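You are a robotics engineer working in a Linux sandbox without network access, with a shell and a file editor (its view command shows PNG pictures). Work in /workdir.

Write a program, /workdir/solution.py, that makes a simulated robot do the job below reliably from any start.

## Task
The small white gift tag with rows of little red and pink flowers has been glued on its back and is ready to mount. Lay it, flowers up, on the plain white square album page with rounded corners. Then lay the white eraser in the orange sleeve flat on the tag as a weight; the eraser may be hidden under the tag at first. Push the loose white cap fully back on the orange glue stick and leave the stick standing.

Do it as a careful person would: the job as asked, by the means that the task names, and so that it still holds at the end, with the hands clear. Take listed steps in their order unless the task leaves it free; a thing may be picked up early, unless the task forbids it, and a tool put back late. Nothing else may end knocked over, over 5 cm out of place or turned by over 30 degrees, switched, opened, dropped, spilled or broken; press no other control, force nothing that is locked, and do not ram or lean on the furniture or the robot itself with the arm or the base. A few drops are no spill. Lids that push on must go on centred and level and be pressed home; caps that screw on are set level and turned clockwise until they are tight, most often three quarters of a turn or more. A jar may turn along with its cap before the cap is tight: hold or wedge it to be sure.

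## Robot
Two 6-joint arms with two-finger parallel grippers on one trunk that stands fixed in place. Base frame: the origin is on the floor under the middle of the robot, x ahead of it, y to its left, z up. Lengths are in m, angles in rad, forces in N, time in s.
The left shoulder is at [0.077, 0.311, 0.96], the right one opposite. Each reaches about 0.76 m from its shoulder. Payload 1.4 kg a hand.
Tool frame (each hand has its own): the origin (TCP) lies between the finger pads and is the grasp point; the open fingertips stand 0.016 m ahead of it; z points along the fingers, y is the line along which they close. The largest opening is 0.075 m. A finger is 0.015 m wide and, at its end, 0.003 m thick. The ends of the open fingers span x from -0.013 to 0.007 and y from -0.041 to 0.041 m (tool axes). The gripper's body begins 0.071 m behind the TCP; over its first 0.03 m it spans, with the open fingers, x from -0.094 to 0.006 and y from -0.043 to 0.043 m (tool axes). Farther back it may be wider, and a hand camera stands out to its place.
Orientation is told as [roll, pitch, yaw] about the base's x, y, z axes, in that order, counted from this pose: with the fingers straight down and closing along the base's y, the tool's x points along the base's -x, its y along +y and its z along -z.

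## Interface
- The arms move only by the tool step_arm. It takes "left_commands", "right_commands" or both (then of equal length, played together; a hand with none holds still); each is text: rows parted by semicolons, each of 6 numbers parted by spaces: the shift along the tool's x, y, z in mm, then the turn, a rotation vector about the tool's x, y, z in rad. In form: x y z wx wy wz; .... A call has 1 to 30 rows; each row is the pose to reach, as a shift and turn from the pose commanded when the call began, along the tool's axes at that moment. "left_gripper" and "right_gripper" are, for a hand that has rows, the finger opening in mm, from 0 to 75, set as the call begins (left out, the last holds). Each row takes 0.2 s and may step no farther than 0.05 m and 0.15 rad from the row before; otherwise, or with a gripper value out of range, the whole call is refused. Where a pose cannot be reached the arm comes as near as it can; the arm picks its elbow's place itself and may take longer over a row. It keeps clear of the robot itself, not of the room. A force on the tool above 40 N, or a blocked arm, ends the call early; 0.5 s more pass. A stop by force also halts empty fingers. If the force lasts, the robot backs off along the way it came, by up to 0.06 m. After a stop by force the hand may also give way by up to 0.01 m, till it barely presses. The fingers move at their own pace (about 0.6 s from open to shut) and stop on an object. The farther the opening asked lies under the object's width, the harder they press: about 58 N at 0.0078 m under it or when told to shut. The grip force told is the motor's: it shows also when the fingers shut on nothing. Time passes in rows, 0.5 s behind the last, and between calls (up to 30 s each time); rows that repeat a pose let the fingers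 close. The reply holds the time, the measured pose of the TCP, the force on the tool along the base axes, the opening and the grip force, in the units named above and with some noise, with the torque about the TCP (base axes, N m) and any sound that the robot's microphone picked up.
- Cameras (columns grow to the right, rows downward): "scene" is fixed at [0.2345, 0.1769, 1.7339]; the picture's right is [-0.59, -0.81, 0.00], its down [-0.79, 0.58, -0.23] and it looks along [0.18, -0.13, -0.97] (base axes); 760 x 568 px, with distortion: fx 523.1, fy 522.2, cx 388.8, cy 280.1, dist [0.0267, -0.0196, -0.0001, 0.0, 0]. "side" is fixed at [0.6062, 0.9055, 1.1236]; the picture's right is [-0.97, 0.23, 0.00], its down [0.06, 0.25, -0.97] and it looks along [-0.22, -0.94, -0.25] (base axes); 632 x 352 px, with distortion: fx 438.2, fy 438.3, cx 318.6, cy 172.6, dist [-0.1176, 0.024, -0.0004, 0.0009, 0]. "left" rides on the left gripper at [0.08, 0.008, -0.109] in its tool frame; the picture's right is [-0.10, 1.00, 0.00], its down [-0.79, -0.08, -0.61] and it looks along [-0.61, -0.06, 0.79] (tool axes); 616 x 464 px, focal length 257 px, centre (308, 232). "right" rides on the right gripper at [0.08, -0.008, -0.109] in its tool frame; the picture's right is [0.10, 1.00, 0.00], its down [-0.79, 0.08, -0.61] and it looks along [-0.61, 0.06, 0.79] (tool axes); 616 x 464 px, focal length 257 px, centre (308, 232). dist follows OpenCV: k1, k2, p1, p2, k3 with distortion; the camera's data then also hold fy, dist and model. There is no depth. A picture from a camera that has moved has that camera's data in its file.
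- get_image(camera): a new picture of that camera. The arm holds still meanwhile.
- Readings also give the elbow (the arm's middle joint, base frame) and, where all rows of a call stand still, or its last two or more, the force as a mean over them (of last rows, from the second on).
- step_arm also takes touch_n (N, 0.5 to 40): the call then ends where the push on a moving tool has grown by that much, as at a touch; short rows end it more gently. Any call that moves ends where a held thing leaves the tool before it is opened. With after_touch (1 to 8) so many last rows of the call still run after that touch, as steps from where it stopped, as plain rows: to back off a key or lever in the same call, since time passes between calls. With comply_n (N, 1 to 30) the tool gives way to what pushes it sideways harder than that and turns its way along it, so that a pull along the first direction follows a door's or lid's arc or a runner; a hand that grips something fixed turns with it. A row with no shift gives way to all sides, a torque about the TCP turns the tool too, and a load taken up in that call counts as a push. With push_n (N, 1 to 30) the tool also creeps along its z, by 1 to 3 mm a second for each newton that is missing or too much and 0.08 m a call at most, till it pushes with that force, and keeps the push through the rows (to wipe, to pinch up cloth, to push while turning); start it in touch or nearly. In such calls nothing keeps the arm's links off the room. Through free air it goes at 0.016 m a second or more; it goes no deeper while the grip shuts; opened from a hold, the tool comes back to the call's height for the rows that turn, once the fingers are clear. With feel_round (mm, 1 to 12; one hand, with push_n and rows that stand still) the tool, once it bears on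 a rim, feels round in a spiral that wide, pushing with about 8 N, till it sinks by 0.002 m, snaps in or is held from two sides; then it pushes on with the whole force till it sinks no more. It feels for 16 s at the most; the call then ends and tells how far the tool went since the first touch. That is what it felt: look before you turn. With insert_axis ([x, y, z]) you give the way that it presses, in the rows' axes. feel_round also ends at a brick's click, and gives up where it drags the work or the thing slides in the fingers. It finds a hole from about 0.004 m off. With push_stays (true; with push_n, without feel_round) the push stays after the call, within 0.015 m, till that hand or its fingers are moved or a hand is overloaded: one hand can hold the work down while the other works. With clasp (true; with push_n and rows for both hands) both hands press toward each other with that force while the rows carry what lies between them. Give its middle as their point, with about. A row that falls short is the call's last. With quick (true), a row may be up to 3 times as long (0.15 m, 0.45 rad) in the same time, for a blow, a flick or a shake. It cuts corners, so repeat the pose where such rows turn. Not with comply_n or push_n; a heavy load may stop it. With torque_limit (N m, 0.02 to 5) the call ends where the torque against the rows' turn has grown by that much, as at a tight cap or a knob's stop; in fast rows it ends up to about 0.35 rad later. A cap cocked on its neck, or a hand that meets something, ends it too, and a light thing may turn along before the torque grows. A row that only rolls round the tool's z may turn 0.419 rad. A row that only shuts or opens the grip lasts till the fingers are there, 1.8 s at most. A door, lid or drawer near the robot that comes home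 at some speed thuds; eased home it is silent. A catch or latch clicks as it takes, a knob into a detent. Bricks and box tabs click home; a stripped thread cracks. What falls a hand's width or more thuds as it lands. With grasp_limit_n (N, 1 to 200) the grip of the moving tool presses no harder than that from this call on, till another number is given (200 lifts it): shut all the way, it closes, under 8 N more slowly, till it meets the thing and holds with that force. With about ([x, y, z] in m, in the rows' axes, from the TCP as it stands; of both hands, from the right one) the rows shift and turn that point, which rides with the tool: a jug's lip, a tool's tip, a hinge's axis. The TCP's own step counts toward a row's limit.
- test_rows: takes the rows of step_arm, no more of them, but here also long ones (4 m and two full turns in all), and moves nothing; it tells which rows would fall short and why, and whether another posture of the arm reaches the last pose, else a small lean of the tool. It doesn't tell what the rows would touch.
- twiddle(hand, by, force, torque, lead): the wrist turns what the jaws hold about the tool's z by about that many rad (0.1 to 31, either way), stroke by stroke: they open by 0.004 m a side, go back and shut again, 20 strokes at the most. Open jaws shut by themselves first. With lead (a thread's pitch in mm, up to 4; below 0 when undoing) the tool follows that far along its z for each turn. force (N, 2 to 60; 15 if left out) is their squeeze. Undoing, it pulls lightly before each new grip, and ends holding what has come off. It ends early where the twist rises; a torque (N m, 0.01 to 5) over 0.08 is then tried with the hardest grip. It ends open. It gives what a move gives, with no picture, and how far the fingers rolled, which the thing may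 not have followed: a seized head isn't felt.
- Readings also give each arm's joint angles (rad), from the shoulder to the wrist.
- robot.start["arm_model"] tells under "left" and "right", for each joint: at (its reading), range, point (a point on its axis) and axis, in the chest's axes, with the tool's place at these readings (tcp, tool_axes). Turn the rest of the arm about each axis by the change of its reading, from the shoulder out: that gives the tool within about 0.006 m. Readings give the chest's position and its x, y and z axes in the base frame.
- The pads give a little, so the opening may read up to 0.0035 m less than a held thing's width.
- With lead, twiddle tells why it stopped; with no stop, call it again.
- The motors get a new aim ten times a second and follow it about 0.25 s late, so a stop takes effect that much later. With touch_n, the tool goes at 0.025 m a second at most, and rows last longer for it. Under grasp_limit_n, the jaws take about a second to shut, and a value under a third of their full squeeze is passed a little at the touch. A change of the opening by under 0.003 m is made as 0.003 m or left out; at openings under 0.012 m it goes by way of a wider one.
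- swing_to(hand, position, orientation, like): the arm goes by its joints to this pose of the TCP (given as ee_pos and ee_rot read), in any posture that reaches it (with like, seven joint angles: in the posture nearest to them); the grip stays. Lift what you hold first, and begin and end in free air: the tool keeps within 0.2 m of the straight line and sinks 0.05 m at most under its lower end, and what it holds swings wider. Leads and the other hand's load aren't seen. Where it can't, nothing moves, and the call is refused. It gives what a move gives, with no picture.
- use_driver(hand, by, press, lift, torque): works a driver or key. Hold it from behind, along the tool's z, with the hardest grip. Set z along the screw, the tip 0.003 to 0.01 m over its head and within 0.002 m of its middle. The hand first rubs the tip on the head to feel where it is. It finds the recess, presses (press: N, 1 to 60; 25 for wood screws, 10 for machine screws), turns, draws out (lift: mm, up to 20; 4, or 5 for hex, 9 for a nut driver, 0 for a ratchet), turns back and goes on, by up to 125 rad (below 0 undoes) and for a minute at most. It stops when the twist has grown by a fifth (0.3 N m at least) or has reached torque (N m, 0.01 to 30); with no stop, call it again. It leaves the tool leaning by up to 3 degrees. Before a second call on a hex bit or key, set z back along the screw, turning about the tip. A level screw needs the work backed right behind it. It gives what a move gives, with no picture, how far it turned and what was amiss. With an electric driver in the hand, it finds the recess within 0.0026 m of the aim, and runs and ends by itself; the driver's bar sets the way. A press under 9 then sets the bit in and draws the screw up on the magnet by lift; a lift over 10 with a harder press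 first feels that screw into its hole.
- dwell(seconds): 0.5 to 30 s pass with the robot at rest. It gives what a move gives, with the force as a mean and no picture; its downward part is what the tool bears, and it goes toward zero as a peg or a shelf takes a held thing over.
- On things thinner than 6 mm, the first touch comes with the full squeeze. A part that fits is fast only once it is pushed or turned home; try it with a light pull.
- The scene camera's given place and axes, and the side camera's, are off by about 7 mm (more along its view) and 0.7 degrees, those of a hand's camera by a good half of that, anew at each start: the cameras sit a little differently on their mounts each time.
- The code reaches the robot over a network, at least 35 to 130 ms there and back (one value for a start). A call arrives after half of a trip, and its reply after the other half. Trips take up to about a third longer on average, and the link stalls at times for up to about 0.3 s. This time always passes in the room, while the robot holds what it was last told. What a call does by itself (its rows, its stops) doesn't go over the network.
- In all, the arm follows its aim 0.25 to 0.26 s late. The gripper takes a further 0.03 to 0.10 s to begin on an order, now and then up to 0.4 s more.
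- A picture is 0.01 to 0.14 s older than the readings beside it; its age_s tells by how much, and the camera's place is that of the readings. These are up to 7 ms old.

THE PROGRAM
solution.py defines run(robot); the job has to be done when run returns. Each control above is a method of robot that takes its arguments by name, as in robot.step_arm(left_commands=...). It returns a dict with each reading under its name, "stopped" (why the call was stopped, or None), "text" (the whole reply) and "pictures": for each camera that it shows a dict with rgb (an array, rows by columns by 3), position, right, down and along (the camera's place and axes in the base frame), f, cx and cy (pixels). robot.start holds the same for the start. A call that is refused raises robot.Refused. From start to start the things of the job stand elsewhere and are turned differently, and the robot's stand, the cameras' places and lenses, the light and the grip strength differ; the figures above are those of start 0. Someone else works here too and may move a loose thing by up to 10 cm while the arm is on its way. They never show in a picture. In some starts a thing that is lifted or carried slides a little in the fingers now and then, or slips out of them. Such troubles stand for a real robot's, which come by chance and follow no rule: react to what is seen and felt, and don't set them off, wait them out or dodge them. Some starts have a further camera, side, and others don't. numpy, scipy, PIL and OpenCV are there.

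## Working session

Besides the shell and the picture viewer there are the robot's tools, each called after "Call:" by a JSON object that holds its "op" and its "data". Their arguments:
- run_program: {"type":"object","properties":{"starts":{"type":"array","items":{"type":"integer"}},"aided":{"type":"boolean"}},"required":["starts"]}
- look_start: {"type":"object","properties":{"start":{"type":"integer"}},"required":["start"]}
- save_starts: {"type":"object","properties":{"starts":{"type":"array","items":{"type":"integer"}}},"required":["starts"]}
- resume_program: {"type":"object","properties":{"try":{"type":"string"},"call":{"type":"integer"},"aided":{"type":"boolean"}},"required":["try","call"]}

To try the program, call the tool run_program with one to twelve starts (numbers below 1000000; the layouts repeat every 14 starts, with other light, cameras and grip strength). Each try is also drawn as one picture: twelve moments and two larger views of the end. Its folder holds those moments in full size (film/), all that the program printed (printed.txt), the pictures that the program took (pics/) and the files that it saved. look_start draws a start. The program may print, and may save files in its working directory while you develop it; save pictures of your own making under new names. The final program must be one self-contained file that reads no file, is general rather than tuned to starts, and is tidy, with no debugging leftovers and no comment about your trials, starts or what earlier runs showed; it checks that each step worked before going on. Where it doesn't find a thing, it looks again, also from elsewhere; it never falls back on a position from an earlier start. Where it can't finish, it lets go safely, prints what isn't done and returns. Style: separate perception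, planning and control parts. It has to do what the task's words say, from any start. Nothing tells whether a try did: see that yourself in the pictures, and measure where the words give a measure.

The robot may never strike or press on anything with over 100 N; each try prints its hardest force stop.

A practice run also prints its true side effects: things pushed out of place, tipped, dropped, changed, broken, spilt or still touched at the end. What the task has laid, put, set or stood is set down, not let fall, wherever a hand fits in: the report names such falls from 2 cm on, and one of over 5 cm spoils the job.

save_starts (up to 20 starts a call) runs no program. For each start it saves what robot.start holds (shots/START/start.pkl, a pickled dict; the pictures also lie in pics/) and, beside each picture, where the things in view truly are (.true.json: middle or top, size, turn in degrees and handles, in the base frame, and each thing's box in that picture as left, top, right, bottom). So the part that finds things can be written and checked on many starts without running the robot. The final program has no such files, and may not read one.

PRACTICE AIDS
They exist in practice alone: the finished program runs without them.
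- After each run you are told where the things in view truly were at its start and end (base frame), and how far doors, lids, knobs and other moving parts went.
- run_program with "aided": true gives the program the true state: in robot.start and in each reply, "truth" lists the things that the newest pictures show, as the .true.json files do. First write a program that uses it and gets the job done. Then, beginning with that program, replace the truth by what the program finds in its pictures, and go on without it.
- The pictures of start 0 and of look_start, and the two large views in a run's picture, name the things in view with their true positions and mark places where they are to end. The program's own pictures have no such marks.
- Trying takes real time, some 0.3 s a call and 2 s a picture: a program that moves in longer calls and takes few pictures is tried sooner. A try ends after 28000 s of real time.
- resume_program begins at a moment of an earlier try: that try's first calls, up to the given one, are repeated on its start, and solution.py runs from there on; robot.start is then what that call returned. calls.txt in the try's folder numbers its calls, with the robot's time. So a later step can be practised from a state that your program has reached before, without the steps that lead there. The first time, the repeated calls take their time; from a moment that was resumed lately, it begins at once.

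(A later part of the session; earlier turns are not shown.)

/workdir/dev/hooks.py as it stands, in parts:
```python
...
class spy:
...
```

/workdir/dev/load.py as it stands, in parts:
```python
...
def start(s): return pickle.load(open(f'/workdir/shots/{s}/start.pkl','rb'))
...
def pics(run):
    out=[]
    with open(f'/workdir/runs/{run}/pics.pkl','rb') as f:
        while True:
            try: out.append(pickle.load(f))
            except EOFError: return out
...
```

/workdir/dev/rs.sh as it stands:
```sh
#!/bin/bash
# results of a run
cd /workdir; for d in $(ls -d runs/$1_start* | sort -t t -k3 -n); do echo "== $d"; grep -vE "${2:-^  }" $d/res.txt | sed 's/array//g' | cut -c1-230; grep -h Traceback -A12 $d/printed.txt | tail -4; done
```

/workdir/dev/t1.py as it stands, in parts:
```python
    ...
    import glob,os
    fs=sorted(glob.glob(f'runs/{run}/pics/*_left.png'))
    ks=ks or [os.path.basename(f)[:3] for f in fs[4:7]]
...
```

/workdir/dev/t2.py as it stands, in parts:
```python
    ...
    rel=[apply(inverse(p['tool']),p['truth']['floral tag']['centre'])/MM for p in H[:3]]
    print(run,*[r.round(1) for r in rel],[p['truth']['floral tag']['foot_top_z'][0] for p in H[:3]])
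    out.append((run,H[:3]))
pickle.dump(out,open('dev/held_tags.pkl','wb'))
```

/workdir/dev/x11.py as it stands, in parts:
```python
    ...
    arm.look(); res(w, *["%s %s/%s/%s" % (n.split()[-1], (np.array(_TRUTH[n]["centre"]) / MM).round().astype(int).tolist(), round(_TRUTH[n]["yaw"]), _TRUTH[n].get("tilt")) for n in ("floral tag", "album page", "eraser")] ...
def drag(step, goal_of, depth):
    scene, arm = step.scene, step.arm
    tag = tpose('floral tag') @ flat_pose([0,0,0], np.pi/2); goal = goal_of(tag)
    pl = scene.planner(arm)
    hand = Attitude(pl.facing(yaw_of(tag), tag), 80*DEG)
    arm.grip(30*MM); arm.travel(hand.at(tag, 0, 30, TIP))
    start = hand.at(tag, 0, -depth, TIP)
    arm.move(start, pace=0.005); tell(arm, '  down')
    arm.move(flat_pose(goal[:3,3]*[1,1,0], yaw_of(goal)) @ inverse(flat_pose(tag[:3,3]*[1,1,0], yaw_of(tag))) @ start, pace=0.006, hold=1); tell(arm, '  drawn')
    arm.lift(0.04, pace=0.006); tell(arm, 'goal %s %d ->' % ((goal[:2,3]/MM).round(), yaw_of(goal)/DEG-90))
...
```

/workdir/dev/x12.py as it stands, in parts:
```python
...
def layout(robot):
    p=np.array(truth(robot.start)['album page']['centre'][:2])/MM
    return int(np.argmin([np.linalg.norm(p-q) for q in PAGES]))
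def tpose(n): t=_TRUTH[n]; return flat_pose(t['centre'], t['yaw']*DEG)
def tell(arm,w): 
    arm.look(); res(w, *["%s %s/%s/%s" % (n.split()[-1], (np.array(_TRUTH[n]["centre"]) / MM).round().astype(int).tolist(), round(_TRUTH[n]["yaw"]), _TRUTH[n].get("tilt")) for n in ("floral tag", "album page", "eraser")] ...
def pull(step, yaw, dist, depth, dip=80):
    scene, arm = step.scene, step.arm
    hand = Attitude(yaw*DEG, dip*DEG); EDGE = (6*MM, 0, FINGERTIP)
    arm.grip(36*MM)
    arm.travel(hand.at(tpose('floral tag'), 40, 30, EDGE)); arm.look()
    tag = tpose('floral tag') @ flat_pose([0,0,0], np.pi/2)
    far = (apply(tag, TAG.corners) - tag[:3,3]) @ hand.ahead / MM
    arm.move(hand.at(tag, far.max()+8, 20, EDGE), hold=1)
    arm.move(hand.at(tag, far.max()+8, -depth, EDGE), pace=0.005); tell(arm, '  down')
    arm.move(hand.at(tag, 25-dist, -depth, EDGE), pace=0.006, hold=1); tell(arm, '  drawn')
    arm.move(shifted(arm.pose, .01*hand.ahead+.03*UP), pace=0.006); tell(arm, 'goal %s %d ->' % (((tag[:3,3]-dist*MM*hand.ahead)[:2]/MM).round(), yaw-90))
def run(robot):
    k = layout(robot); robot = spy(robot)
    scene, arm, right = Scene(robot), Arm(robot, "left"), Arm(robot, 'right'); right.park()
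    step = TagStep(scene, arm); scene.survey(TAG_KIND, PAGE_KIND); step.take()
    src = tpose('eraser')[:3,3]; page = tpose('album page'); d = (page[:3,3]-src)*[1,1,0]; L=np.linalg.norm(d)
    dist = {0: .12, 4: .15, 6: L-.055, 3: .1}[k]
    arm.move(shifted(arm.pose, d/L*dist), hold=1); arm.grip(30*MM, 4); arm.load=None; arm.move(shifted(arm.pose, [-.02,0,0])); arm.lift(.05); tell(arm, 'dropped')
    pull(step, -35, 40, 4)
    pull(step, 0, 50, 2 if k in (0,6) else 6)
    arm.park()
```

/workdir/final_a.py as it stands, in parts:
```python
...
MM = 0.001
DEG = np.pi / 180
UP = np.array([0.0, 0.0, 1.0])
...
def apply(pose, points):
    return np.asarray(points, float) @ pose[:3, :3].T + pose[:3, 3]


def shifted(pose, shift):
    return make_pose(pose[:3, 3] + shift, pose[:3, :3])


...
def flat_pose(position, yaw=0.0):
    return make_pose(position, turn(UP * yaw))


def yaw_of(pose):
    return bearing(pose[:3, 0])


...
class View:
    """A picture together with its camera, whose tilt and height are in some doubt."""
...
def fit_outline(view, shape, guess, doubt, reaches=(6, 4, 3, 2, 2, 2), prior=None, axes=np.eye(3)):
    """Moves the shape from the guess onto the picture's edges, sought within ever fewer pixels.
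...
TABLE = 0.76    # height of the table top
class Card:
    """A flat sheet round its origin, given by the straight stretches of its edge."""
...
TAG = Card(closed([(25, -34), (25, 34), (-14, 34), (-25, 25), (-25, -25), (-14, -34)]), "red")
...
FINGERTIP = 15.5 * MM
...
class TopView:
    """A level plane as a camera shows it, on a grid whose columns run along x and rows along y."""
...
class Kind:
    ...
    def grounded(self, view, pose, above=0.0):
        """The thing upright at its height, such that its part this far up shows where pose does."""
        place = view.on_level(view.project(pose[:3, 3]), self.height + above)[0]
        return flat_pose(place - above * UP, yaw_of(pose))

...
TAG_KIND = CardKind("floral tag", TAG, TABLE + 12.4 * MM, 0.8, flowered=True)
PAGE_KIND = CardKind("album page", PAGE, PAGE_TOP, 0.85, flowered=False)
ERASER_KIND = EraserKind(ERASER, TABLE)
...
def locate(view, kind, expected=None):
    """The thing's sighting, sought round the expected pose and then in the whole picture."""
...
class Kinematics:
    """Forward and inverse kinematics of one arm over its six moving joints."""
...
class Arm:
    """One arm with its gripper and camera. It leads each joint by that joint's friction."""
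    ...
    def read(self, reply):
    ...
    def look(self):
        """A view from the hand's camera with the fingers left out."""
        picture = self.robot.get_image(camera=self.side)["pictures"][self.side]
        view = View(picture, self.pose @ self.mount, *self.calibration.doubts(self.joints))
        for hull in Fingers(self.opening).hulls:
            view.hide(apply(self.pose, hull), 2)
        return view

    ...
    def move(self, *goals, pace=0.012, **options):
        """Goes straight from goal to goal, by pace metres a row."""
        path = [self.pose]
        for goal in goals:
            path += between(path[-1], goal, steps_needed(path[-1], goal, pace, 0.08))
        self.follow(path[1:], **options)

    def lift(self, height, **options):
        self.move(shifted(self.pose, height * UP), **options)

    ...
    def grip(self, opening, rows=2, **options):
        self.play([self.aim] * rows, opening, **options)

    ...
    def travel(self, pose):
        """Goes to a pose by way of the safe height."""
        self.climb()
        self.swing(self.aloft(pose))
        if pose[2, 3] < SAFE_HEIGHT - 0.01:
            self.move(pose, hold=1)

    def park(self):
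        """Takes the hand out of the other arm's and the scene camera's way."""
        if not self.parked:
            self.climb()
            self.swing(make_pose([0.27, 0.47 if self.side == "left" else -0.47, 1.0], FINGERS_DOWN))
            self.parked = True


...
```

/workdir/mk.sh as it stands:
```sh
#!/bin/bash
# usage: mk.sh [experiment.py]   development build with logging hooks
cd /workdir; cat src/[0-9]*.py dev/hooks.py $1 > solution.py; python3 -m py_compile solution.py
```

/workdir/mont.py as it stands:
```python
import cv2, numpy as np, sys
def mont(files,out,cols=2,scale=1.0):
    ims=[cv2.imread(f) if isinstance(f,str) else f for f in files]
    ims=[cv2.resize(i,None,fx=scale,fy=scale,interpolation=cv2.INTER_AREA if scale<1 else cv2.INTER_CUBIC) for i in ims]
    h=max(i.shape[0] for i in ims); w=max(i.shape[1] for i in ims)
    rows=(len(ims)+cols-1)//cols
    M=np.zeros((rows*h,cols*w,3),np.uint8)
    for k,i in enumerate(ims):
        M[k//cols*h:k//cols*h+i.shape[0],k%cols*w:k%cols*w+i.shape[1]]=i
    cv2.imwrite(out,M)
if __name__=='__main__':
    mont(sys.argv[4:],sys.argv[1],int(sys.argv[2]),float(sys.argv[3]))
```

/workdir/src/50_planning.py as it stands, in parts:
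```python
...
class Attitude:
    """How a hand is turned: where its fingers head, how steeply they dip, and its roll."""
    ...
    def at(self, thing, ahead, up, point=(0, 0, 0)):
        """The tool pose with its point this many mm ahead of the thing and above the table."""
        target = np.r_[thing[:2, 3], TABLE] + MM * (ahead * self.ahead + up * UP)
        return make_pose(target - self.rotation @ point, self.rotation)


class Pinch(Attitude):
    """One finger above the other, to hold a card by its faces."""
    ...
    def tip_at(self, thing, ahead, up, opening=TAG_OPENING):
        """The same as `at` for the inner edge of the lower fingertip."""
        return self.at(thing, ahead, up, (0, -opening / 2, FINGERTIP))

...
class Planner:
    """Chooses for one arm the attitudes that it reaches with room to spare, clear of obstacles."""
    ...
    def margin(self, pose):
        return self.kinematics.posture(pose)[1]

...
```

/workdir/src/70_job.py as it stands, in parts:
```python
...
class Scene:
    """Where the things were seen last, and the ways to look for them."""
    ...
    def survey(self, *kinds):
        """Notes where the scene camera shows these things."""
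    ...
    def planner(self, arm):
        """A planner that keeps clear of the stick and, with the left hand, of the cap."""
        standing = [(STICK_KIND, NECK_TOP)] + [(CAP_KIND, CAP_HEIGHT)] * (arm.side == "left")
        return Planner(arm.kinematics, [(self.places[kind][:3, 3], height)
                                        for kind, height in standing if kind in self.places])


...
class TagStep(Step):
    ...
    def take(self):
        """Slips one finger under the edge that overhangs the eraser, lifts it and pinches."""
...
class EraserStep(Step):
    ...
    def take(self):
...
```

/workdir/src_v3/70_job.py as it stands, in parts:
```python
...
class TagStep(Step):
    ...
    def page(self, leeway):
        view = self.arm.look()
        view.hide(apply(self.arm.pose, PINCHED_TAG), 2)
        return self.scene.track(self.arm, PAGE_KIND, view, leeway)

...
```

Call:
{"op": "run_program", "data": {"starts": [0,3,4,6], "aided": true}}

```text
start 0: the program crashed; ended at 41 s after 34 calls; force stops 1, the hardest at 40 N; side effects: none; picture: runs/051_start0/film.png
truly, at the start (base frame, m): floral tag middle [0.549, 0.26, 0.772], turned -90.0 degrees; album page middle [0.501, -0.004, 0.76], turned -84.0 degrees; eraser middle [0.55, 0.26, 0.766], turned -90.0 degrees; glue stick middle [0.564, -0.086, 0.803], turned 30.0 degrees; glue stick cap middle [0.49, -0.15, 0.777], turned -90.0 degrees; glue core middle [0.564, -0.086, 0.823], slid to -0.0 (shut 0.0, open 0.012); glue stick knob middle [0.564, -0.086, 0.764], turned to -0.0 degrees (shut 0.0, open 720.0)
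truly, at the end (base frame, m): floral tag middle [0.529, 0.144, 0.76], turned -89.0 degrees; album page middle [0.501, -0.004, 0.76], turned -84.0 degrees; eraser middle [0.55, 0.26, 0.766], turned -90.0 degrees; glue stick middle [0.564, -0.086, 0.803], turned 30.0 degrees; glue stick knob middle [0.564, -0.086, 0.764], turned to -0.0 degrees (shut 0.0, open 720.0); glue core middle [0.564, -0.086, 0.823], slid to -0.0 (shut 0.0, open 0.012); sewing clip middle [0.817, 0.152, 0.765], turned 4.0 degrees; clip jaw middle [0.819, 0.152, 0.768], turned to 2.0 degrees (shut 0.0, open 32.0); glue stick cap middle [0.49, -0.15, 0.777], turned -90.0 degrees; glue bottle middle [0.851, 0.114, 0.782], turned 146.0 degrees; booklet middle [0.864, 0.143, 0.763], turned -78.0 degrees; booklet cover middle [0.864, 0.142, 0.764], turned to -0.0 degrees (shut 0.0, open 178.0); floral-backed gift tag middle [0.88, 0.166, 0.765], turned -177.0 degrees; tag end middle [0.88, 0.191, 0.766], turned to -0.0 degrees (shut 0.0, open 80.0); bone folder middle [0.836, -0.061, 0.765], turned -174.0 degrees; cutting mat middle [0.9, 0.1, 0.761], turned -90.0 degrees
truly, parts that move: glue core slides from 0 (shut) to 12 (open) mm: -0 at the start, -0 to -0 on the way, -0 at the end; glue stick knob turns from 0 (shut) to 720 (open) degrees: -0 at the start, -0 to -0 on the way, -0 at the end; clip jaw turns from 0 (shut) to 32 (open) degrees: 2 at the start, 2 to 2 on the way, 2 at the end; tag end turns from 0 (shut) to 80 (open) degrees: 0 at the start, 0 to 0 on the way, 0 at the end; tin lid turns from 0 (shut) to 115 (open) degrees: -0 at the start, -0 to -0 on the way, -0 at the end; booklet cover turns from 0 (shut) to 178 (open) degrees: -0 at the start, -0 to -0 on the way, -0 at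 the end; tag end turns from 0 (shut) to 80 (open) degrees: -0 at the start, -0 to -0 on the way, -0 at the end; tag end turns from 0 (shut) to 80 (open) degrees: -0 at the start, -0 to -0 on the way, -0 at the end
Traceback (most recent call last):
  File "solution.py", line 1811, in run
    pull(step, -35, 40, 4)
    ~~~~^^^^^^^^^^^^^^^^^^
  File "solution.py", line 1801, in pull
    arm.move(hand.at(tag, far.max()+8, -depth, EDGE), pace=0.005); tell(arm, '  down')
    ~~~~~~~~^^^^^^^^^^^^^^^^^^^^^^^^^^^^^^^^^^^^^^^^^^^^^^^^^^^^^
  File "solution.py", line 1165, in move
    self.follow(path[1:], **options)
    ~~~~~~~~~~~^^^^^^^^^^^^^^^^^^^^^
  File "solution.py", line 1158, in follow
    self.play(aims + aims[-1:] * hold, **options)
    ~~~~~~~~~^^^^^^^^^^^^^^^^^^^^^^^^^^^^^^^^^^^^
  File "solution.py", line 1147, in play
    self.order(self.robot.step_arm, poses[-1], **options)
    ~~~~~~~~~~^^^^^^^^^^^^^^^^^^^^^^^^^^^^^^^^^^^^^^^^^^^
  File "solution.py", line 1109, in order
    raise Trouble(f"the {self.side} arm did not get through ({reply['stopped']})")
<run_path>.Trouble: the left arm did not get through (stopped in row 4 (left hand): the force on the tool passed its limit at 40 N (the readings are from after the stop); the commanded pose is now the measured one)

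start 3: the program ran to its end; ended at 62 s after 54 calls; force stops 0; side effects: none; picture: runs/051_start3/film.png
truly, at the start (base frame, m): floral tag middle [0.499, 0.26, 0.772], turned -90.0 degrees; album page middle [0.531, 0.076, 0.76], turned 136.0 degrees; eraser middle [0.5, 0.26, 0.766], turned -90.0 degrees; glue stick middle [0.544, -0.124, 0.803], turned -104.0 degrees; glue stick cap middle [0.44, -0.15, 0.777], turned -90.0 degrees; glue core middle [0.544, -0.124, 0.823], slid to -0.0 (shut 0.0, open 0.012); glue stick knob middle [0.544, -0.124, 0.764], turned to -0.0 degrees (shut 0.0, open 720.0)
truly, at the end (base frame, m): floral tag middle [0.482, 0.172, 0.76], turned -88.0 degrees; album page middle [0.528, 0.078, 0.76], turned 136.0 degrees; eraser middle [0.5, 0.26, 0.766], turned -90.0 degrees; glue stick middle [0.544, -0.124, 0.803], turned -104.0 degrees; glue stick cap middle [0.44, -0.15, 0.777], turned -90.0 degrees
truly, parts that move: glue core slides from 0 (shut) to 12 (open) mm: -0 at the start, -0 to -0 on the way, -0 at the end; glue stick knob turns from 0 (shut) to 720 (open) degrees: -0 at the start, -0 to -0 on the way, -0 at the end; clip jaw turns from 0 (shut) to 32 (open) degrees: 2 at the start, 2 to 2 on the way, 2 at the end; tag end turns from 0 (shut) to 80 (open) degrees: 0 at the start, 0 to 0 on the way, -0 at the end; tin lid turns from 0 (shut) to 115 (open) degrees: -0 at the start, -0 to -0 on the way, -0 at the end; booklet cover turns from 0 (shut) to 178 (open) degrees: -0 at the start, -0 to -0 on the way, -0 at the end; tag end turns from 0 (shut) to 80 (open) degrees: 0 at the start, 0 to 0 on the way, 0 at the end; tag end turns from 0 (shut) to 80 (open) degrees: -0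 at the start, -0 to -0 on the way, -0 at the end

start 4: the program ran to its end; ended at 67 s after 55 calls; force stops 0; side effects: none; picture: runs/051_start4/film.png
truly, at the start (base frame, m): floral tag middle [0.499, 0.21, 0.772], turned -90.0 degrees; album page middle [0.586, -0.077, 0.76], turned -80.0 degrees; eraser middle [0.5, 0.21, 0.766], turned -90.0 degrees; glue stick middle [0.453, -0.326, 0.803], turned -100.0 degrees; glue core middle [0.453, -0.326, 0.823], slid to -0.0 (shut 0.0, open 0.012); glue stick cap middle [0.44, -0.2, 0.777], turned -90.0 degrees; glue stick knob middle [0.453, -0.326, 0.764], turned to -0.0 degrees (shut 0.0, open 720.0); plain gift tag middle [0.683, 0.415, 0.76], turned 121.0 degrees
truly, at the end (base frame, m): floral tag middle [0.539, 0.065, 0.76], turned -84.0 degrees; album page middle [0.586, -0.077, 0.76], turned -80.0 degrees; eraser middle [0.5, 0.21, 0.766], turned -90.0 degrees; glue stick middle [0.453, -0.326, 0.803], turned -100.0 degrees; glue core middle [0.453, -0.326, 0.823], slid to -0.0 (shut 0.0, open 0.012); glue stick knob middle [0.453, -0.326, 0.764], turned to -0.0 degrees (shut 0.0, open 720.0); glue stick cap middle [0.44, -0.2, 0.777], turned -90.0 degrees
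truly, parts that move: glue core slides from 0 (shut) to 12 (open) mm: -0 at the start, -0 to -0 on the way, -0 at the end; glue stick knob turns from 0 (shut) to 720 (open) degrees: -0 at the start, -0 to -0 on the way, -0 at the end; clip jaw turns from 0 (shut) to 32 (open) degrees: 2 at the start, 2 to 2 on the way, 2 at the end; tag end turns from 0 (shut) to 80 (open) degrees: 0 at the start, 0 to 0 on the way, -0 at the end; tin lid turns from 0 (shut) to 115 (open) degrees: -0 at the start, -0 to -0 on the way, -0 at the end; booklet cover turns from 0 (shut) to 178 (open) degrees: -0 at the start, -0 to -0 on the way, -0 at the end; tag end turns from 0 (shut) to 80 (open) degrees: 0 at the start, 0 to 0 on the way, 0 at the end; tag end turns from 0 (shut) to 80 (open) degrees: -0 at the start, -0 to -0 on the way, -0 at the end

start 6: the program ran to its end; ended at 66 s after 53 calls; force stops 0; side effects: none; picture: runs/051_start6/film.png
truly, at the start (base frame, m): floral tag middle [0.499, 0.26, 0.772], turned -90.0 degrees; album page middle [0.531, -0.038, 0.76], turned 34.0 degrees; eraser middle [0.5, 0.26, 0.766], turned -90.0 degrees; glue stick middle [0.603, -0.134, 0.803], turned 88.0 degrees; glue stick cap middle [0.44, -0.15, 0.777], turned -90.0 degrees; glue core middle [0.603, -0.134, 0.823], slid to -0.0 (shut 0.0, open 0.012); glue stick knob middle [0.603, -0.134, 0.764], turned to -0.0 degrees (shut 0.0, open 720.0)
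truly, at the end (base frame, m): floral tag middle [0.525, 0.009, 0.76], turned -86.0 degrees; album page middle [0.529, -0.047, 0.76], turned 34.0 degrees; eraser middle [0.5, 0.26, 0.766], turned -90.0 degrees; glue stick middle [0.603, -0.134, 0.803], turned 88.0 degrees; glue stick cap middle [0.44, -0.15, 0.777], turned -90.0 degrees
truly, parts that move: glue core slides from 0 (shut) to 12 (open) mm: -0 at the start, -0 to -0 on the way, -0 at the end; glue stick knob turns from 0 (shut) to 720 (open) degrees: -0 at the start, -0 to -0 on the way, -0 at the end; clip jaw turns from 0 (shut) to 32 (open) degrees: 2 at the start, 2 to 2 on the way, 2 at the end; tag end turns from 0 (shut) to 80 (open) degrees: 0 at the start, 0 to 0 on the way, 0 at the end; tin lid turns from 0 (shut) to 115 (open) degrees: -0 at the start, -0 to -0 on the way, -0 at the end; booklet cover turns from 0 (shut) to 178 (open) degrees: -0 at the start, -0 to -0 on the way, -0 at the end; tag end turns from 0 (shut) to 80 (open) degrees: -0 at the start, -0 to -0 on the way, -0 at the end; tag end turns from 0 (shut) to 80 (open) degrees: 0 at the start, 0 to 0 on the way, 0 at the end
```

```bash
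cd /workdir; dev/rs.sh 051 'rests' | sed 's/eraser [^ ]* [^ ]* [^ ]*//'
```

```text
== runs/051_start0
dropped tag [527, 144, 760]/-89/0 page [501, -4, 760]/-84/0  tip [498. 150. 858.] F [ 0.8  1.1 -4.3]
    arm.move(hand.at(tag, far.max()+8, -depth, EDGE), pace=0.005); tell(arm, '  down')
    ~~~~~~~~^^^^^^^^^^^^^^^^^^^^^^^^^^^^^^^^^^^^^^^^^^^^^^^^^^^^^
  File "solution.py", line 1165, in move
    self.follow(path[1:], **options)
== runs/051_start3
dropped tag [512, 162, 760]/-89/0 page [531, 76, 760]/136/0  tip [489. 165. 856.] F [ 0.2 -0.5 -5.3]
  down tag [512, 162, 760]/-89/0 page [531, 76, 760]/136/0  tip [556. 131. 762.] F [ 7.8 -2.6  4.8]
  drawn tag [499, 174, 760]/-91/0 page [528, 78, 760]/136/0  tip [512. 163. 763.] F [ 5.8 -2.9  0.1]
goal [479. 185.] -125 -> tag [499, 174, 760]/-91/0 page [528, 78, 760]/136/0  tip [519. 158. 792.] F [-4.8  2.6 -2.5]
  down tag [499, 174, 760]/-91/0 page [528, 78, 760]/136/0  tip [537. 176. 761.] F [-6.5  2.1  5.7]
  drawn tag [482, 172, 760]/-88/0 page [528, 78, 760]/136/0  tip [491. 172. 763.] F [ 9.6 -2.5  0.3]
goal [449. 174.] -90 -> tag [482, 172, 760]/-88/0 page [528, 78, 760]/136/0  tip [501. 172. 792.] F [-0.9 -0.3 -2.3]
== runs/051_start4
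dropped tag [540, 66, 760]/-84/0 page [586, -77, 760]/-80/0  tip [517.  64. 862.] F [ 1.4  0.2 -3.1]
  down tag [540, 66, 760]/-84/1 page [586, -77, 760]/-80/0  tip [538.  58. 766.] F [-5.5  3.3  5.1]
  drawn tag [540, 66, 760]/-84/0 page [586, -77, 760]/-80/0  tip [535.  61. 763.] F [-2.9  0.2  3.7]
goal [507.  89.] -125 -> tag [540, 67, 760]/-84/0 page [586, -77, 760]/-80/0  tip [535.  58. 793.] F [ 2.6 -1.7 -1.6]
  down tag [540, 66, 760]/-84/0 page [586, -77, 760]/-80/0  tip [539.  86. 762.] F [-5.2  2.4  5.9]
  drawn tag [539, 65, 760]/-84/0 page [586, -77, 760]/-80/0  tip [528.  69. 763.] F [ 7.3 -2.7  0.4]
goal [490.  67.] -90 -> tag [539, 65, 760]/-84/0 page [586, -77, 760]/-80/0  tip [542.  67. 798.] F [-2.4  0.1  3.7]
== runs/051_start6
dropped tag [530, 22, 760]/-88/0 page [531, -38, 760]/34/0  tip [503.  21. 857.] F [ 1.2 -0.8 -3.7]
  down tag [530, 22, 760]/-88/0 page [531, -38, 760]/34/0  tip [512.  29. 765.] F [ 1.1 -1.2  6.5]
  drawn tag [531, 22, 760]/-88/0 page [531, -38, 760]/34/0  tip [516.  29. 767.] F [-0.8 -0.1 -0.1]
goal [497.  45.] -125 -> tag [531, 22, 760]/-88/0 page [531, -38, 760]/34/0  tip [510.  32. 795.] F [-5.6  3.5 -0.8]
  down tag [532, 22, 760]/-88/0 page [532, -38, 760]/33/0  tip [525.  48. 765.] F [ 4.8 -1.5  6.4]
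  drawn tag [525, 9, 760]/-86/0 page [529, -47, 761]/34/0  tip [514.  26. 766.] F [ 4.2 -0.9  2.5]
goal [481.  22.] -90 -> tag [525, 9, 760]/-86/0 page [529, -47, 760]/34/0  tip [516.  30. 794.] F [ 2.7 -2.6 -1.2]
```

```bash
cd /workdir; python3 - <<'E'
s=open('dev/x11.py').read()
a=s.index('def drag'); 
s=s[:a]+'''EDGE = (6*MM, 0, FINGERTIP)
def pull(step, yaw, dist, depth, edge, twist=0):
    scene, arm = step.scene, step.arm
    pl = scene.planner(arm)
    arm.grip(36*MM)
    arm.travel(Attitude(yaw*DEG, 55*DEG).at(tpose('floral tag'), 0, 40, EDGE)); arm.look()
    tag = tpose('floral tag') @ flat_pose([0,0,0], np.pi/2)
    dip = next(d for d in (70,62,55,48,42) if min(pl.margin(Attitude(yaw*DEG, d*DEG).at(tag, a, u, EDGE)) for a in (45,-dist) for u in (-10,20)) > .1)
    hand = Attitude(yaw*DEG, dip*DEG)
    far = (apply(tag, TAG.corners) - tag[:3,3]) @ hand.ahead / MM
    a0, a1 = (far.max()+8, 25-dist) if edge else (0, -dist)
    arm.move(hand.at(tag, a0, 20, EDGE), hold=1)
    arm.move(hand.at(tag, a0, -depth, EDGE), pace=0.005); tell(arm, '  down %d' % dip)
    arm.move(Attitude((yaw+twist)*DEG, dip*DEG).at(shifted(tag, a1*MM*hand.ahead), 0, -depth, EDGE), pace=0.006, hold=1); tell(arm, '  drawn')
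    arm.move(shifted(arm.pose, .03*UP), pace=0.006); tell(arm, 'edge=%d goal %s %d ->' % (edge, ((tag[:3,3]-dist*MM*hand.ahead)[:2]/MM).round(), twist))
def run(robot):
    k = layout(robot); robot = spy(robot)
    scene, arm, right = Scene(robot), Arm(robot, "left"), Arm(robot, 'right'); right.park()
    step = TagStep(scene, arm); scene.survey(TAG_KIND, PAGE_KIND); step.take()
    src = tpose('eraser')[:3,3]; page = tpose('album page'); d = (page[:3,3]-src)*[1,1,0]; L=np.linalg.norm(d)
    dist = {0: .12, 4: .15, 12: .11}[k]
    arm.move(shifted(arm.pose, d/L*dist), hold=1); arm.grip(30*MM, 4); arm.load=None; arm.move(shifted(arm.pose, [-.02,0,0])); arm.lift(.05); tell(arm, 'dropped')
    pull(step, -15, 50, {0:6,4:12,12:9}[k], 0, 20)
    pull(step, 0, 40, {0:6,4:12,12:9}[k], 1)
    pull(step, 0, 40, {0:12,4:6,12:3}[k], 0)
    arm.park()
'''
open('dev/x12.py','w').write(s)
E
./mk.sh dev/x12.py
```

```text
(no output)
```

Call:
{"op": "run_program", "data": {"starts": [0,4,12], "aided": true}}

```text
start 0: the program ran to its end; ended at 82 s after 69 calls; force stops 0; side effects: none; picture: runs/052_start0/film.png
truly, at the start (base frame, m): floral tag middle [0.549, 0.26, 0.772], turned -90.0 degrees; album page middle [0.501, -0.004, 0.76], turned -84.0 degrees; eraser middle [0.55, 0.26, 0.766], turned -90.0 degrees; glue stick middle [0.564, -0.086, 0.803], turned 30.0 degrees; glue stick cap middle [0.49, -0.15, 0.777], turned -90.0 degrees; glue core middle [0.564, -0.086, 0.823], slid to -0.0 (shut 0.0, open 0.012); glue stick knob middle [0.564, -0.086, 0.764], turned to -0.0 degrees (shut 0.0, open 720.0)
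truly, at the end (base frame, m): floral tag middle [0.494, 0.152, 0.76], turned -89.0 degrees; album page middle [0.501, -0.004, 0.76], turned -84.0 degrees; eraser middle [0.55, 0.26, 0.766], turned -90.0 degrees; glue stick middle [0.564, -0.086, 0.803], turned 30.0 degrees; glue stick cap middle [0.49, -0.15, 0.777], turned -90.0 degrees
truly, parts that move: glue core slides from 0 (shut) to 12 (open) mm: -0 at the start, -0 to -0 on the way, -0 at the end; glue stick knob turns from 0 (shut) to 720 (open) degrees: -0 at the start, -0 to -0 on the way, -0 at the end; clip jaw turns from 0 (shut) to 32 (open) degrees: 2 at the start, 2 to 2 on the way, 2 at the end; tag end turns from 0 (shut) to 80 (open) degrees: 0 at the start, 0 to 0 on the way, 0 at the end; tin lid turns from 0 (shut) to 115 (open) degrees: -0 at the start, -0 to -0 on the way, -0 at the end; booklet cover turns from 0 (shut) to 178 (open) degrees: -0 at the start, -0 to -0 on the way, -0 at the end; tag end turns from 0 (shut) to 80 (open) degrees: -0 at the start, -0 to -0 on the way, -0 at the end; tag end turns from 0 (shut) to 80 (open) degrees: -0 at the start, -0 to -0 on the way, -0 at the end

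start 4: the program ran to its end; ended at 80 s after 67 calls; force stops 0; side effects: none; picture: runs/052_start4/film.png
truly, at the start (base frame, m): floral tag middle [0.499, 0.21, 0.772], turned -90.0 degrees; album page middle [0.586, -0.077, 0.76], turned -80.0 degrees; eraser middle [0.5, 0.21, 0.766], turned -90.0 degrees; glue stick middle [0.453, -0.326, 0.803], turned -100.0 degrees; glue core middle [0.453, -0.326, 0.823], slid to -0.0 (shut 0.0, open 0.012); glue stick cap middle [0.44, -0.2, 0.777], turned -90.0 degrees; glue stick knob middle [0.453, -0.326, 0.764], turned to -0.0 degrees (shut 0.0, open 720.0); plain gift tag middle [0.683, 0.415, 0.76], turned 121.0 degrees
truly, at the end (base frame, m): floral tag middle [0.444, 0.022, 0.76], turned -101.0 degrees; album page middle [0.586, -0.077, 0.76], turned -80.0 degrees; eraser middle [0.5, 0.21, 0.766], turned -90.0 degrees; glue stick middle [0.453, -0.326, 0.803], turned -100.0 degrees; glue core middle [0.453, -0.326, 0.823], slid to -0.0 (shut 0.0, open 0.012); glue stick knob middle [0.453, -0.326, 0.764], turned to -0.0 degrees (shut 0.0, open 720.0); glue stick cap middle [0.44, -0.2, 0.777], turned -90.0 degrees
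truly, parts that move: glue core slides from 0 (shut) to 12 (open) mm: -0 at the start, -0 to -0 on the way, -0 at the end; glue stick knob turns from 0 (shut) to 720 (open) degrees: -0 at the start, -0 to -0 on the way, -0 at the end; clip jaw turns from 0 (shut) to 32 (open) degrees: 2 at the start, 2 to 2 on the way, 2 at the end; tag end turns from 0 (shut) to 80 (open) degrees: 0 at the start, 0 to 0 on the way, -0 at the end; tin lid turns from 0 (shut) to 115 (open) degrees: -0 at the start, -0 to -0 on the way, -0 at the end; booklet cover turns from 0 (shut) to 178 (open) degrees: -0 at the start, -0 to -0 on the way, -0 at the end; tag end turns from 0 (shut) to 80 (open) degrees: 0 at the start, 0 to 0 on the way, 0 at the end; tag end turns from 0 (shut) to 80 (open) degrees: -0 at the start, -0 to -0 on the way, -0 at the end

start 12: the program ran to its end; ended at 78 s after 68 calls; force stops 0; side effects: none; picture: runs/052_start12/film.png
truly, at the start (base frame, m): floral tag middle [0.549, 0.21, 0.772], turned -90.0 degrees; album page middle [0.674, -0.007, 0.76], turned -150.0 degrees; eraser middle [0.55, 0.21, 0.766], turned -90.0 degrees; glue stick middle [0.543, -0.143, 0.803], turned -72.0 degrees; glue stick cap middle [0.49, -0.2, 0.777], turned -90.0 degrees; glue core middle [0.543, -0.143, 0.823], slid to -0.0 (shut 0.0, open 0.012); glue stick knob middle [0.543, -0.143, 0.764], turned to -0.0 degrees (shut 0.0, open 720.0)
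truly, at the end (base frame, m): floral tag middle [0.605, 0.206, 0.76], turned -85.0 degrees; album page middle [0.674, -0.007, 0.76], turned -150.0 degrees; eraser middle [0.55, 0.21, 0.766], turned -90.0 degrees; glue stick middle [0.543, -0.143, 0.803], turned -72.0 degrees; glue stick cap middle [0.49, -0.2, 0.777], turned -90.0 degrees
truly, parts that move: glue core slides from 0 (shut) to 12 (open) mm: -0 at the start, -0 to -0 on the way, -0 at the end; glue stick knob turns from 0 (shut) to 720 (open) degrees: -0 at the start, -0 to -0 on the way, -0 at the end; clip jaw turns from 0 (shut) to 32 (open) degrees: 2 at the start, 2 to 2 on the way, 2 at the end; tag end turns from 0 (shut) to 80 (open) degrees: 0 at the start, 0 to 0 on the way, 0 at the end; tin lid turns from 0 (shut) to 115 (open) degrees: -0 at the start, -0 to -0 on the way, -0 at the end; booklet cover turns from 0 (shut) to 178 (open) degrees: -0 at the start, -0 to -0 on the way, -0 at the end; tag end turns from 0 (shut) to 80 (open) degrees: -0 at the start, -0 to -0 on the way, -0 at the end; tag end turns from 0 (shut) to 80 (open) degrees: 0 at the start, 0 to 0 on the way, -0 at the end
```

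```bash
cd /workdir; dev/rs.sh 052 'rests' | sed 's/page .* tip/tip/'
```

```text
== runs/052_start0
dropped tag [527, 145, 760]/-94/0 tip [494. 150. 854.] F [ 0.8  1.5 -4.2]
  down 70 tag [528, 145, 760]/-94/0 tip [531. 143. 763.] F [ 1.9 -1.1  6.1]
  drawn tag [512, 152, 760]/-89/0 tip [496. 155. 764.] F [ 3.5 -0.5  0.5]
edge=0 goal [479. 158.] 20 -> tag [512, 152, 760]/-89/0 tip [495. 157. 793.] F [ 0.2 -0.1 -1.5]
  down 70 tag [512, 152, 760]/-89/0 tip [551. 151. 762.] F [ 0.7 -0.4  4.9]
  drawn tag [506, 151, 760]/-88/0 tip [514. 150. 764.] F [ 5.8 -1.3  0.3]
edge=1 goal [472. 152.] 0 -> tag [506, 151, 760]/-88/0 tip [514. 151. 793.] F [ 5.5 -1.2 -2.9]
  down 70 tag [507, 151, 760]/-88/0 tip [511. 151. 762.] F [-2.6  0.8  7.5]
  drawn tag [494, 152, 760]/-89/0 tip [491. 148. 764.] F [ 5.6 -0.6  1.3]
edge=0 goal [466. 151.] 0 -> tag [494, 152, 760]/-89/0 tip [490. 150. 794.] F [ 1.4 -0.4 -1.9]
== runs/052_start4
dropped tag [537, 66, 760]/-91/0 tip [515.  61. 860.] F [-0.1  0.4 -2.8]
  down 62 tag [541, 64, 760]/-91/0 tip [542.  64. 763.] F [-6.5  3.9  7.1]
  drawn tag [523, 73, 760]/-80/0 tip [510.  75. 765.] F [ 4.9 -1.5  0.5]
edge=0 goal [489.  79.] 20 -> tag [522, 73, 760]/-80/0 tip [510.  75. 794.] F [-0.3  0.1 -2.2]
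  down 62 tag [522, 73, 760]/-80/0 tip [564.  73. 764.] F [-3.3  1.4  7.7]
  drawn tag [458, 98, 760]/-102/0 tip [529.  70. 765.] F [ 7.4 -3.2 -0.8]
edge=1 goal [482.  73.] 0 -> tag [458, 98, 760]/-102/0 tip [529.  71. 794.] F [-0.1  0.3 -2.3]
  down 70 tag [458, 23, 760]/-102/0 tip [464.  24. 763.] F [-0.2  0.1  5.7]
  drawn tag [444, 22, 760]/-101/0 tip [434.  21. 764.] F [ 4.3 -3.   0.3]
edge=0 goal [418.  23.] 0 -> tag [444, 22, 760]/-101/0 tip [434.  21. 793.] F [-1.3  1.1 -4.1]
== runs/052_start12
dropped tag [606, 115, 760]/-92/0 tip [574. 116. 857.] F [ 0.3  0.1 -2.6]
  down 55 tag [611, 113, 760]/-92/0 tip [614. 112. 764.] F [-8.1  2.   4.8]
  drawn tag [591, 122, 760]/-83/0 tip [573. 126. 765.] F [ 4.9 -2.3 -0.3]
edge=0 goal [558. 128.] 20 -> tag [591, 122, 760]/-83/0 tip [571. 126. 794.] F [ 1.   0.6 -1.7]
  down 55 tag [628, 206, 760]/-83/0 tip [665. 206. 763.] F [-11.3   2.5   6. ]
  drawn tag [615, 207, 760]/-85/0 tip [626. 206. 765.] F [0.6 0.2 0.8]
edge=1 goal [588. 206.] 0 -> tag [615, 207, 760]/-85/0 tip [625. 207. 792.] F [-4.6  2.7 -2.2]
  down 55 tag [616, 206, 760]/-85/0 tip [620. 207. 764.] F [-7.4  2.8  2.6]
  drawn tag [605, 206, 760]/-85/0 tip [582. 207. 765.] F [ 4.3  0.4 -1.2]
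edge=0 goal [575. 207.] 0 -> tag [605, 206, 760]/-85/0 tip [582. 208. 793.] F [-0.6  0.5 -2.2]
```

```bash
cd /workdir; cat > dev/t3.py <<'E'
from load import *
ims=[]
for run in ('050_start1','050_start6','050_start10','051_start6'):
    P=pics(run); H=[p for p in P if p['side']=='left' and 'floral tag' in p['truth'] and p['truth']['floral tag']['centre'][2]<.762]
    for p in H[:1]+H[-1:]:
        v=View(p['picture'],p['pose']); c=np.array(p['truth']['floral tag']['centre'])
        t=TopView(v,TABLE,c[:2]+np.array([[-.08,-.11],[.08,.05]]),.5*MM); im=t.rgb[...,::-1].astype('uint8').copy()
        cv2.putText(im,run+str(p['truth']['floral tag']['foot_top_z']),(3,14),0,.45,(0,255,0),1); ims.append(im)
mont(ims,'v/a.png',4,1)
E
python3 dev/t3.py
```

```text
(no output)
```

View /workdir/v/a.png

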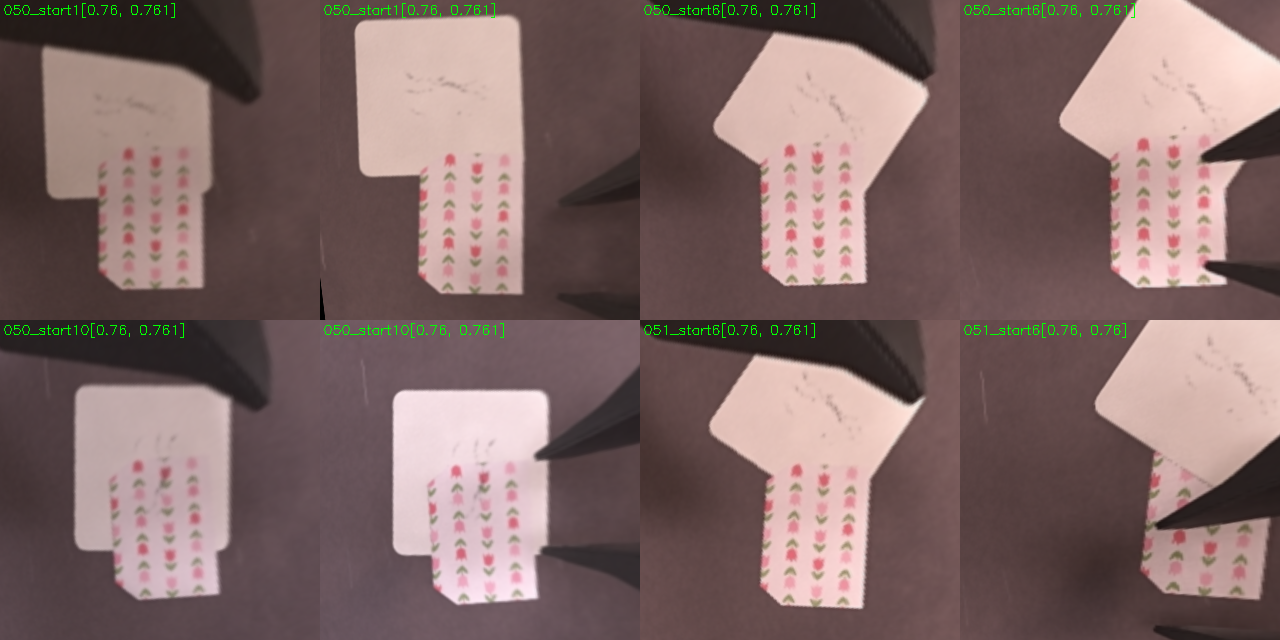

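```bash
cd /workdir; cat > dev/t4.py <<'E'
from load import *
import pickle
D=[(r,[p['picture']['rgb'] for p in H]) for r,H in pickle.load(open('dev/held_tags.pkl','rb')) if r[:3]>='035']
for d in sorted(glob.glob('runs/042_start*')):
    fs=sorted(glob.glob(d+'/pics/*_left.png')); ims=[cv2.imread(f)[...,::-1] for f in fs]
    D.append((os.path.basename(d),ims[4:7]))
out=[]
for r,I in D:
    im=np.hstack([i[100:160,285:315] for i in I[:2]])[...,::-1].copy()
    im=cv2.resize(im,None,fx=2,fy=3,interpolation=cv2.INTER_CUBIC)
    cv2.putText(im,r.replace('_start','/'),(3,172),0,.45,(0,255,0),1); im[:,:2]=0; out.append(im)
mont(out,'v/a.png',12,1)
E
python3 dev/t4.py
```

```text
(no output)
```

View /workdir/v/a.png

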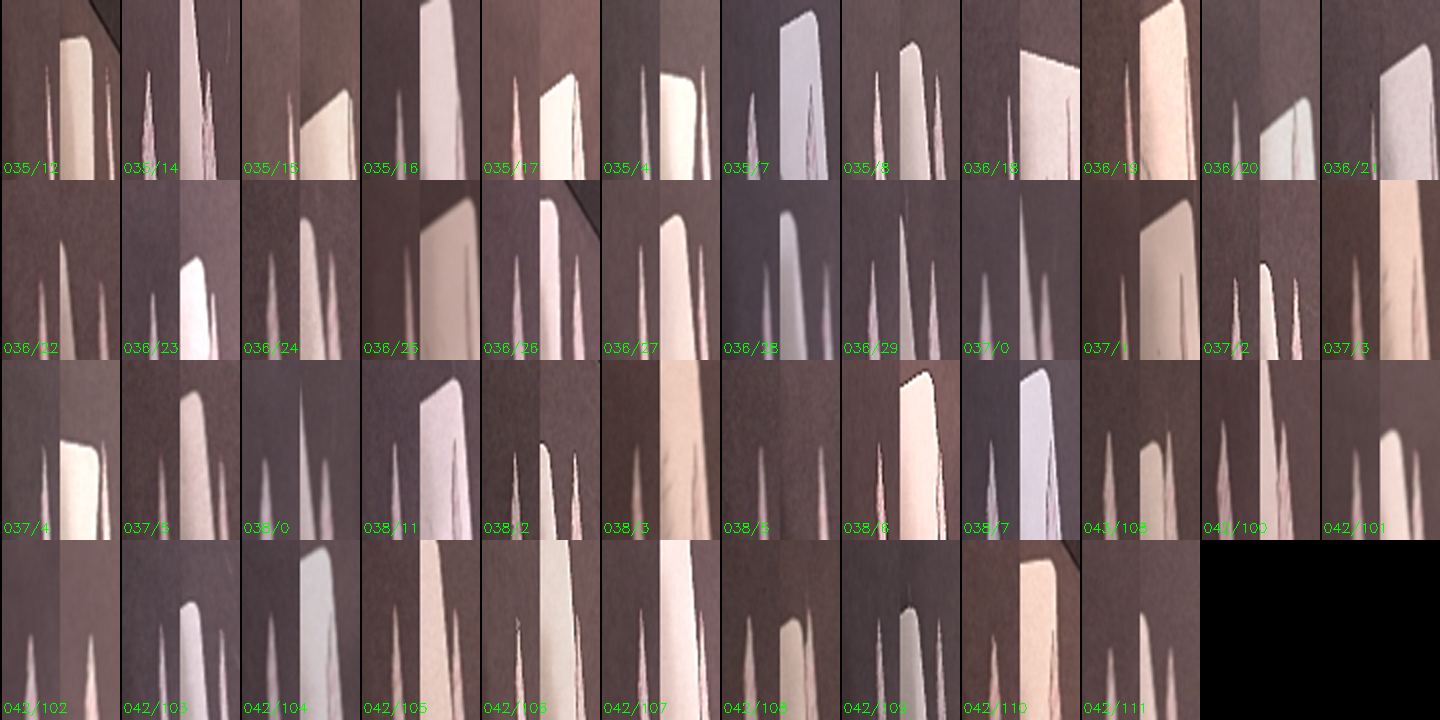

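```bash
cd /workdir; cat > dev/t5.py <<'E'
from load import *
import time
TABLE_EDGE = Card([((0, 150), (0, -150))], "any")
def locate_brink(view, tag):
    doubt = np.array([10 * MM, 1e-4, 1e-4, 1e-4, 1e-4, 3 * DEG])
    for x in np.arange(tag[0, 3], 0.24, -8 * MM):
        fit = fit_outline(view, TABLE_EDGE, flat_pose([x, tag[1, 3], TABLE]), doubt)
        if fit.support > 0.6 and fit.visible > 0.3:
            return fit
for d in sorted(glob.glob('runs/042_start*'))[:12]:
    f=sorted(glob.glob(d+'/pics/*_scene.png'))[1]; j=json.load(open(f[:-3]+'json')); j=j.get('camera',j) if isinstance(j.get('camera'),dict) else j
    j['rgb']=cv2.imread(f)[...,::-1]; v=View(j); tag=locate(v,TAG_KIND); t0=time.time()
    tag=TAG_KIND.grounded(v,tag.pose); o=[]
    for y in (.2,.1,0):
        b=locate_brink(v,flat_pose([.58,y,TABLE])); o.append(b and (round((b.position[0]-tag[0,3])/MM),round(yaw_of(b.pose)/DEG,1),round(b.support,2)))
    print(d,tag[:2,3].round(3),o,'bare eraser',locate(v,ERASER_KIND) is not None,'%.1fs'%(time.time()-t0))
s=start(0); K=Kinematics(s,'left'); pl=Planner(K,[])
for x in (.33,.38,.43):
    print(x,[(y,[round(min(pl.margin(shifted(Pinch(0,d*DEG).tip_at(flat_pose([x,y,TABLE]),a,u),-12*MM*UP)) for a,u in ((-42,30),(-36,4),(-15,45))),2) for d in (31,40,45)]) for y in (.25,.15,.05,-.05)])
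E
python3 dev/t5.py
```

```text
runs/042_start100 [0.5  0.25] [(-128, np.float64(0.3), np.float64(1.0)), (-127, np.float64(0.3), np.float64(1.0)), (-127, np.float64(0.3), np.float64(1.0))] bare eraser False 0.9s
runs/042_start101 [0.5  0.26] [(-127, np.float64(-0.1), np.float64(1.0)), (-128, np.float64(-0.0), np.float64(1.0)), (-128, np.float64(0.0), np.float64(0.99))] bare eraser False 0.9s
runs/042_start102 [0.51 0.17] [(-129, np.float64(-0.4), np.float64(0.99)), (-130, np.float64(-0.4), np.float64(1.0)), (-130, np.float64(-0.3), np.float64(1.0))] bare eraser False 0.9s
runs/042_start103 [0.51 0.21] [(-136, np.float64(-0.1), np.float64(1.0)), (-136, np.float64(-0.1), np.float64(1.0)), (-136, np.float64(-0.1), np.float64(1.0))] bare eraser False 1.0s
runs/042_start104 [0.49 0.26] [(-133, np.float64(0.1), np.float64(1.0)), (-133, np.float64(0.0), np.float64(1.0)), (-133, np.float64(-0.0), np.float64(1.0))] bare eraser False 1.1s
runs/042_start105 [0.49 0.21] [(-129, np.float64(-0.3), np.float64(1.0)), (-130, np.float64(-0.4), np.float64(0.94)), (-130, np.float64(-0.5), np.float64(0.88))] bare eraser False 1.0s
runs/042_start106 [0.55 0.2 ] [(-129, np.float64(0.6), np.float64(1.0)), (-128, np.float64(0.5), np.float64(1.0)), (-127, np.float64(0.5), np.float64(1.0))] bare eraser False 0.7s
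runs/042_start107 [0.44 0.24] [(-128, np.float64(0.3), np.float64(0.96)), (-128, np.float64(0.4), np.float64(0.94)), (-127, np.float64(0.4), np.float64(0.96))] bare eraser False 1.3s
runs/042_start108 [0.5  0.23] [(-130, np.float64(0.2), np.float64(1.0)), (-130, np.float64(0.5), np.float64(1.0)), (-129, np.float64(0.7), np.float64(1.0))] bare eraser False 0.9s
runs/042_start109 [0.51 0.21] [(-129, np.float64(-0.4), np.float64(1.0)), (-130, np.float64(-0.3), np.float64(1.0)), (-130, np.float64(-0.3), np.float64(1.0))] bare eraser False 0.9s
runs/042_start110 [0.54 0.21] [(-128, np.float64(-0.1), np.float64(0.98)), (-128, np.float64(-0.1), np.float64(0.98)), (-128, np.float64(-0.1), np.float64(0.99))] bare eraser False 0.8s
runs/042_start111 [0.51 0.22] [(-132, np.float64(0.3), np.float64(1.0)), (-132, np.float64(0.3), np.float64(1.0)), (-131, np.float64(0.3), np.float64(1.0))] bare eraser False 0.9s
0.33 [(0.25, [np.float64(-0.11), np.float64(-0.04), np.float64(-0.02)]), (0.15, [np.float64(0.27), np.float64(0.31), np.float64(0.34)]), (0.05, [np.float64(0.56), np.float64(0.72), np.float64(0.77)]), (-0.05, [np.float64(0.54), np.float64(0.67), np.float64(0.65)])]
0.38 [(0.25, [np.float64(-0.08), np.float64(0.06), np.float64(0.11)]), (0.15, [np.float64(0.32), np.float64(0.38), np.float64(0.42)]), (0.05, [np.float64(0.63), np.float64(0.78), np.float64(0.82)]), (-0.05, [np.float64(0.58), np.float64(0.64), np.float64(0.62)])]
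0.43 [(0.25, [np.float64(0.02), np.float64(0.22), np.float64(0.28)]), (0.15, [np.float64(0.42), np.float64(0.49), np.float64(0.55)]), (0.05, [np.float64(0.71), np.float64(0.84), np.float64(0.81)]), (-0.05, [np.float64(0.64), np.float64(0.6), np.float64(0.57)])]
```

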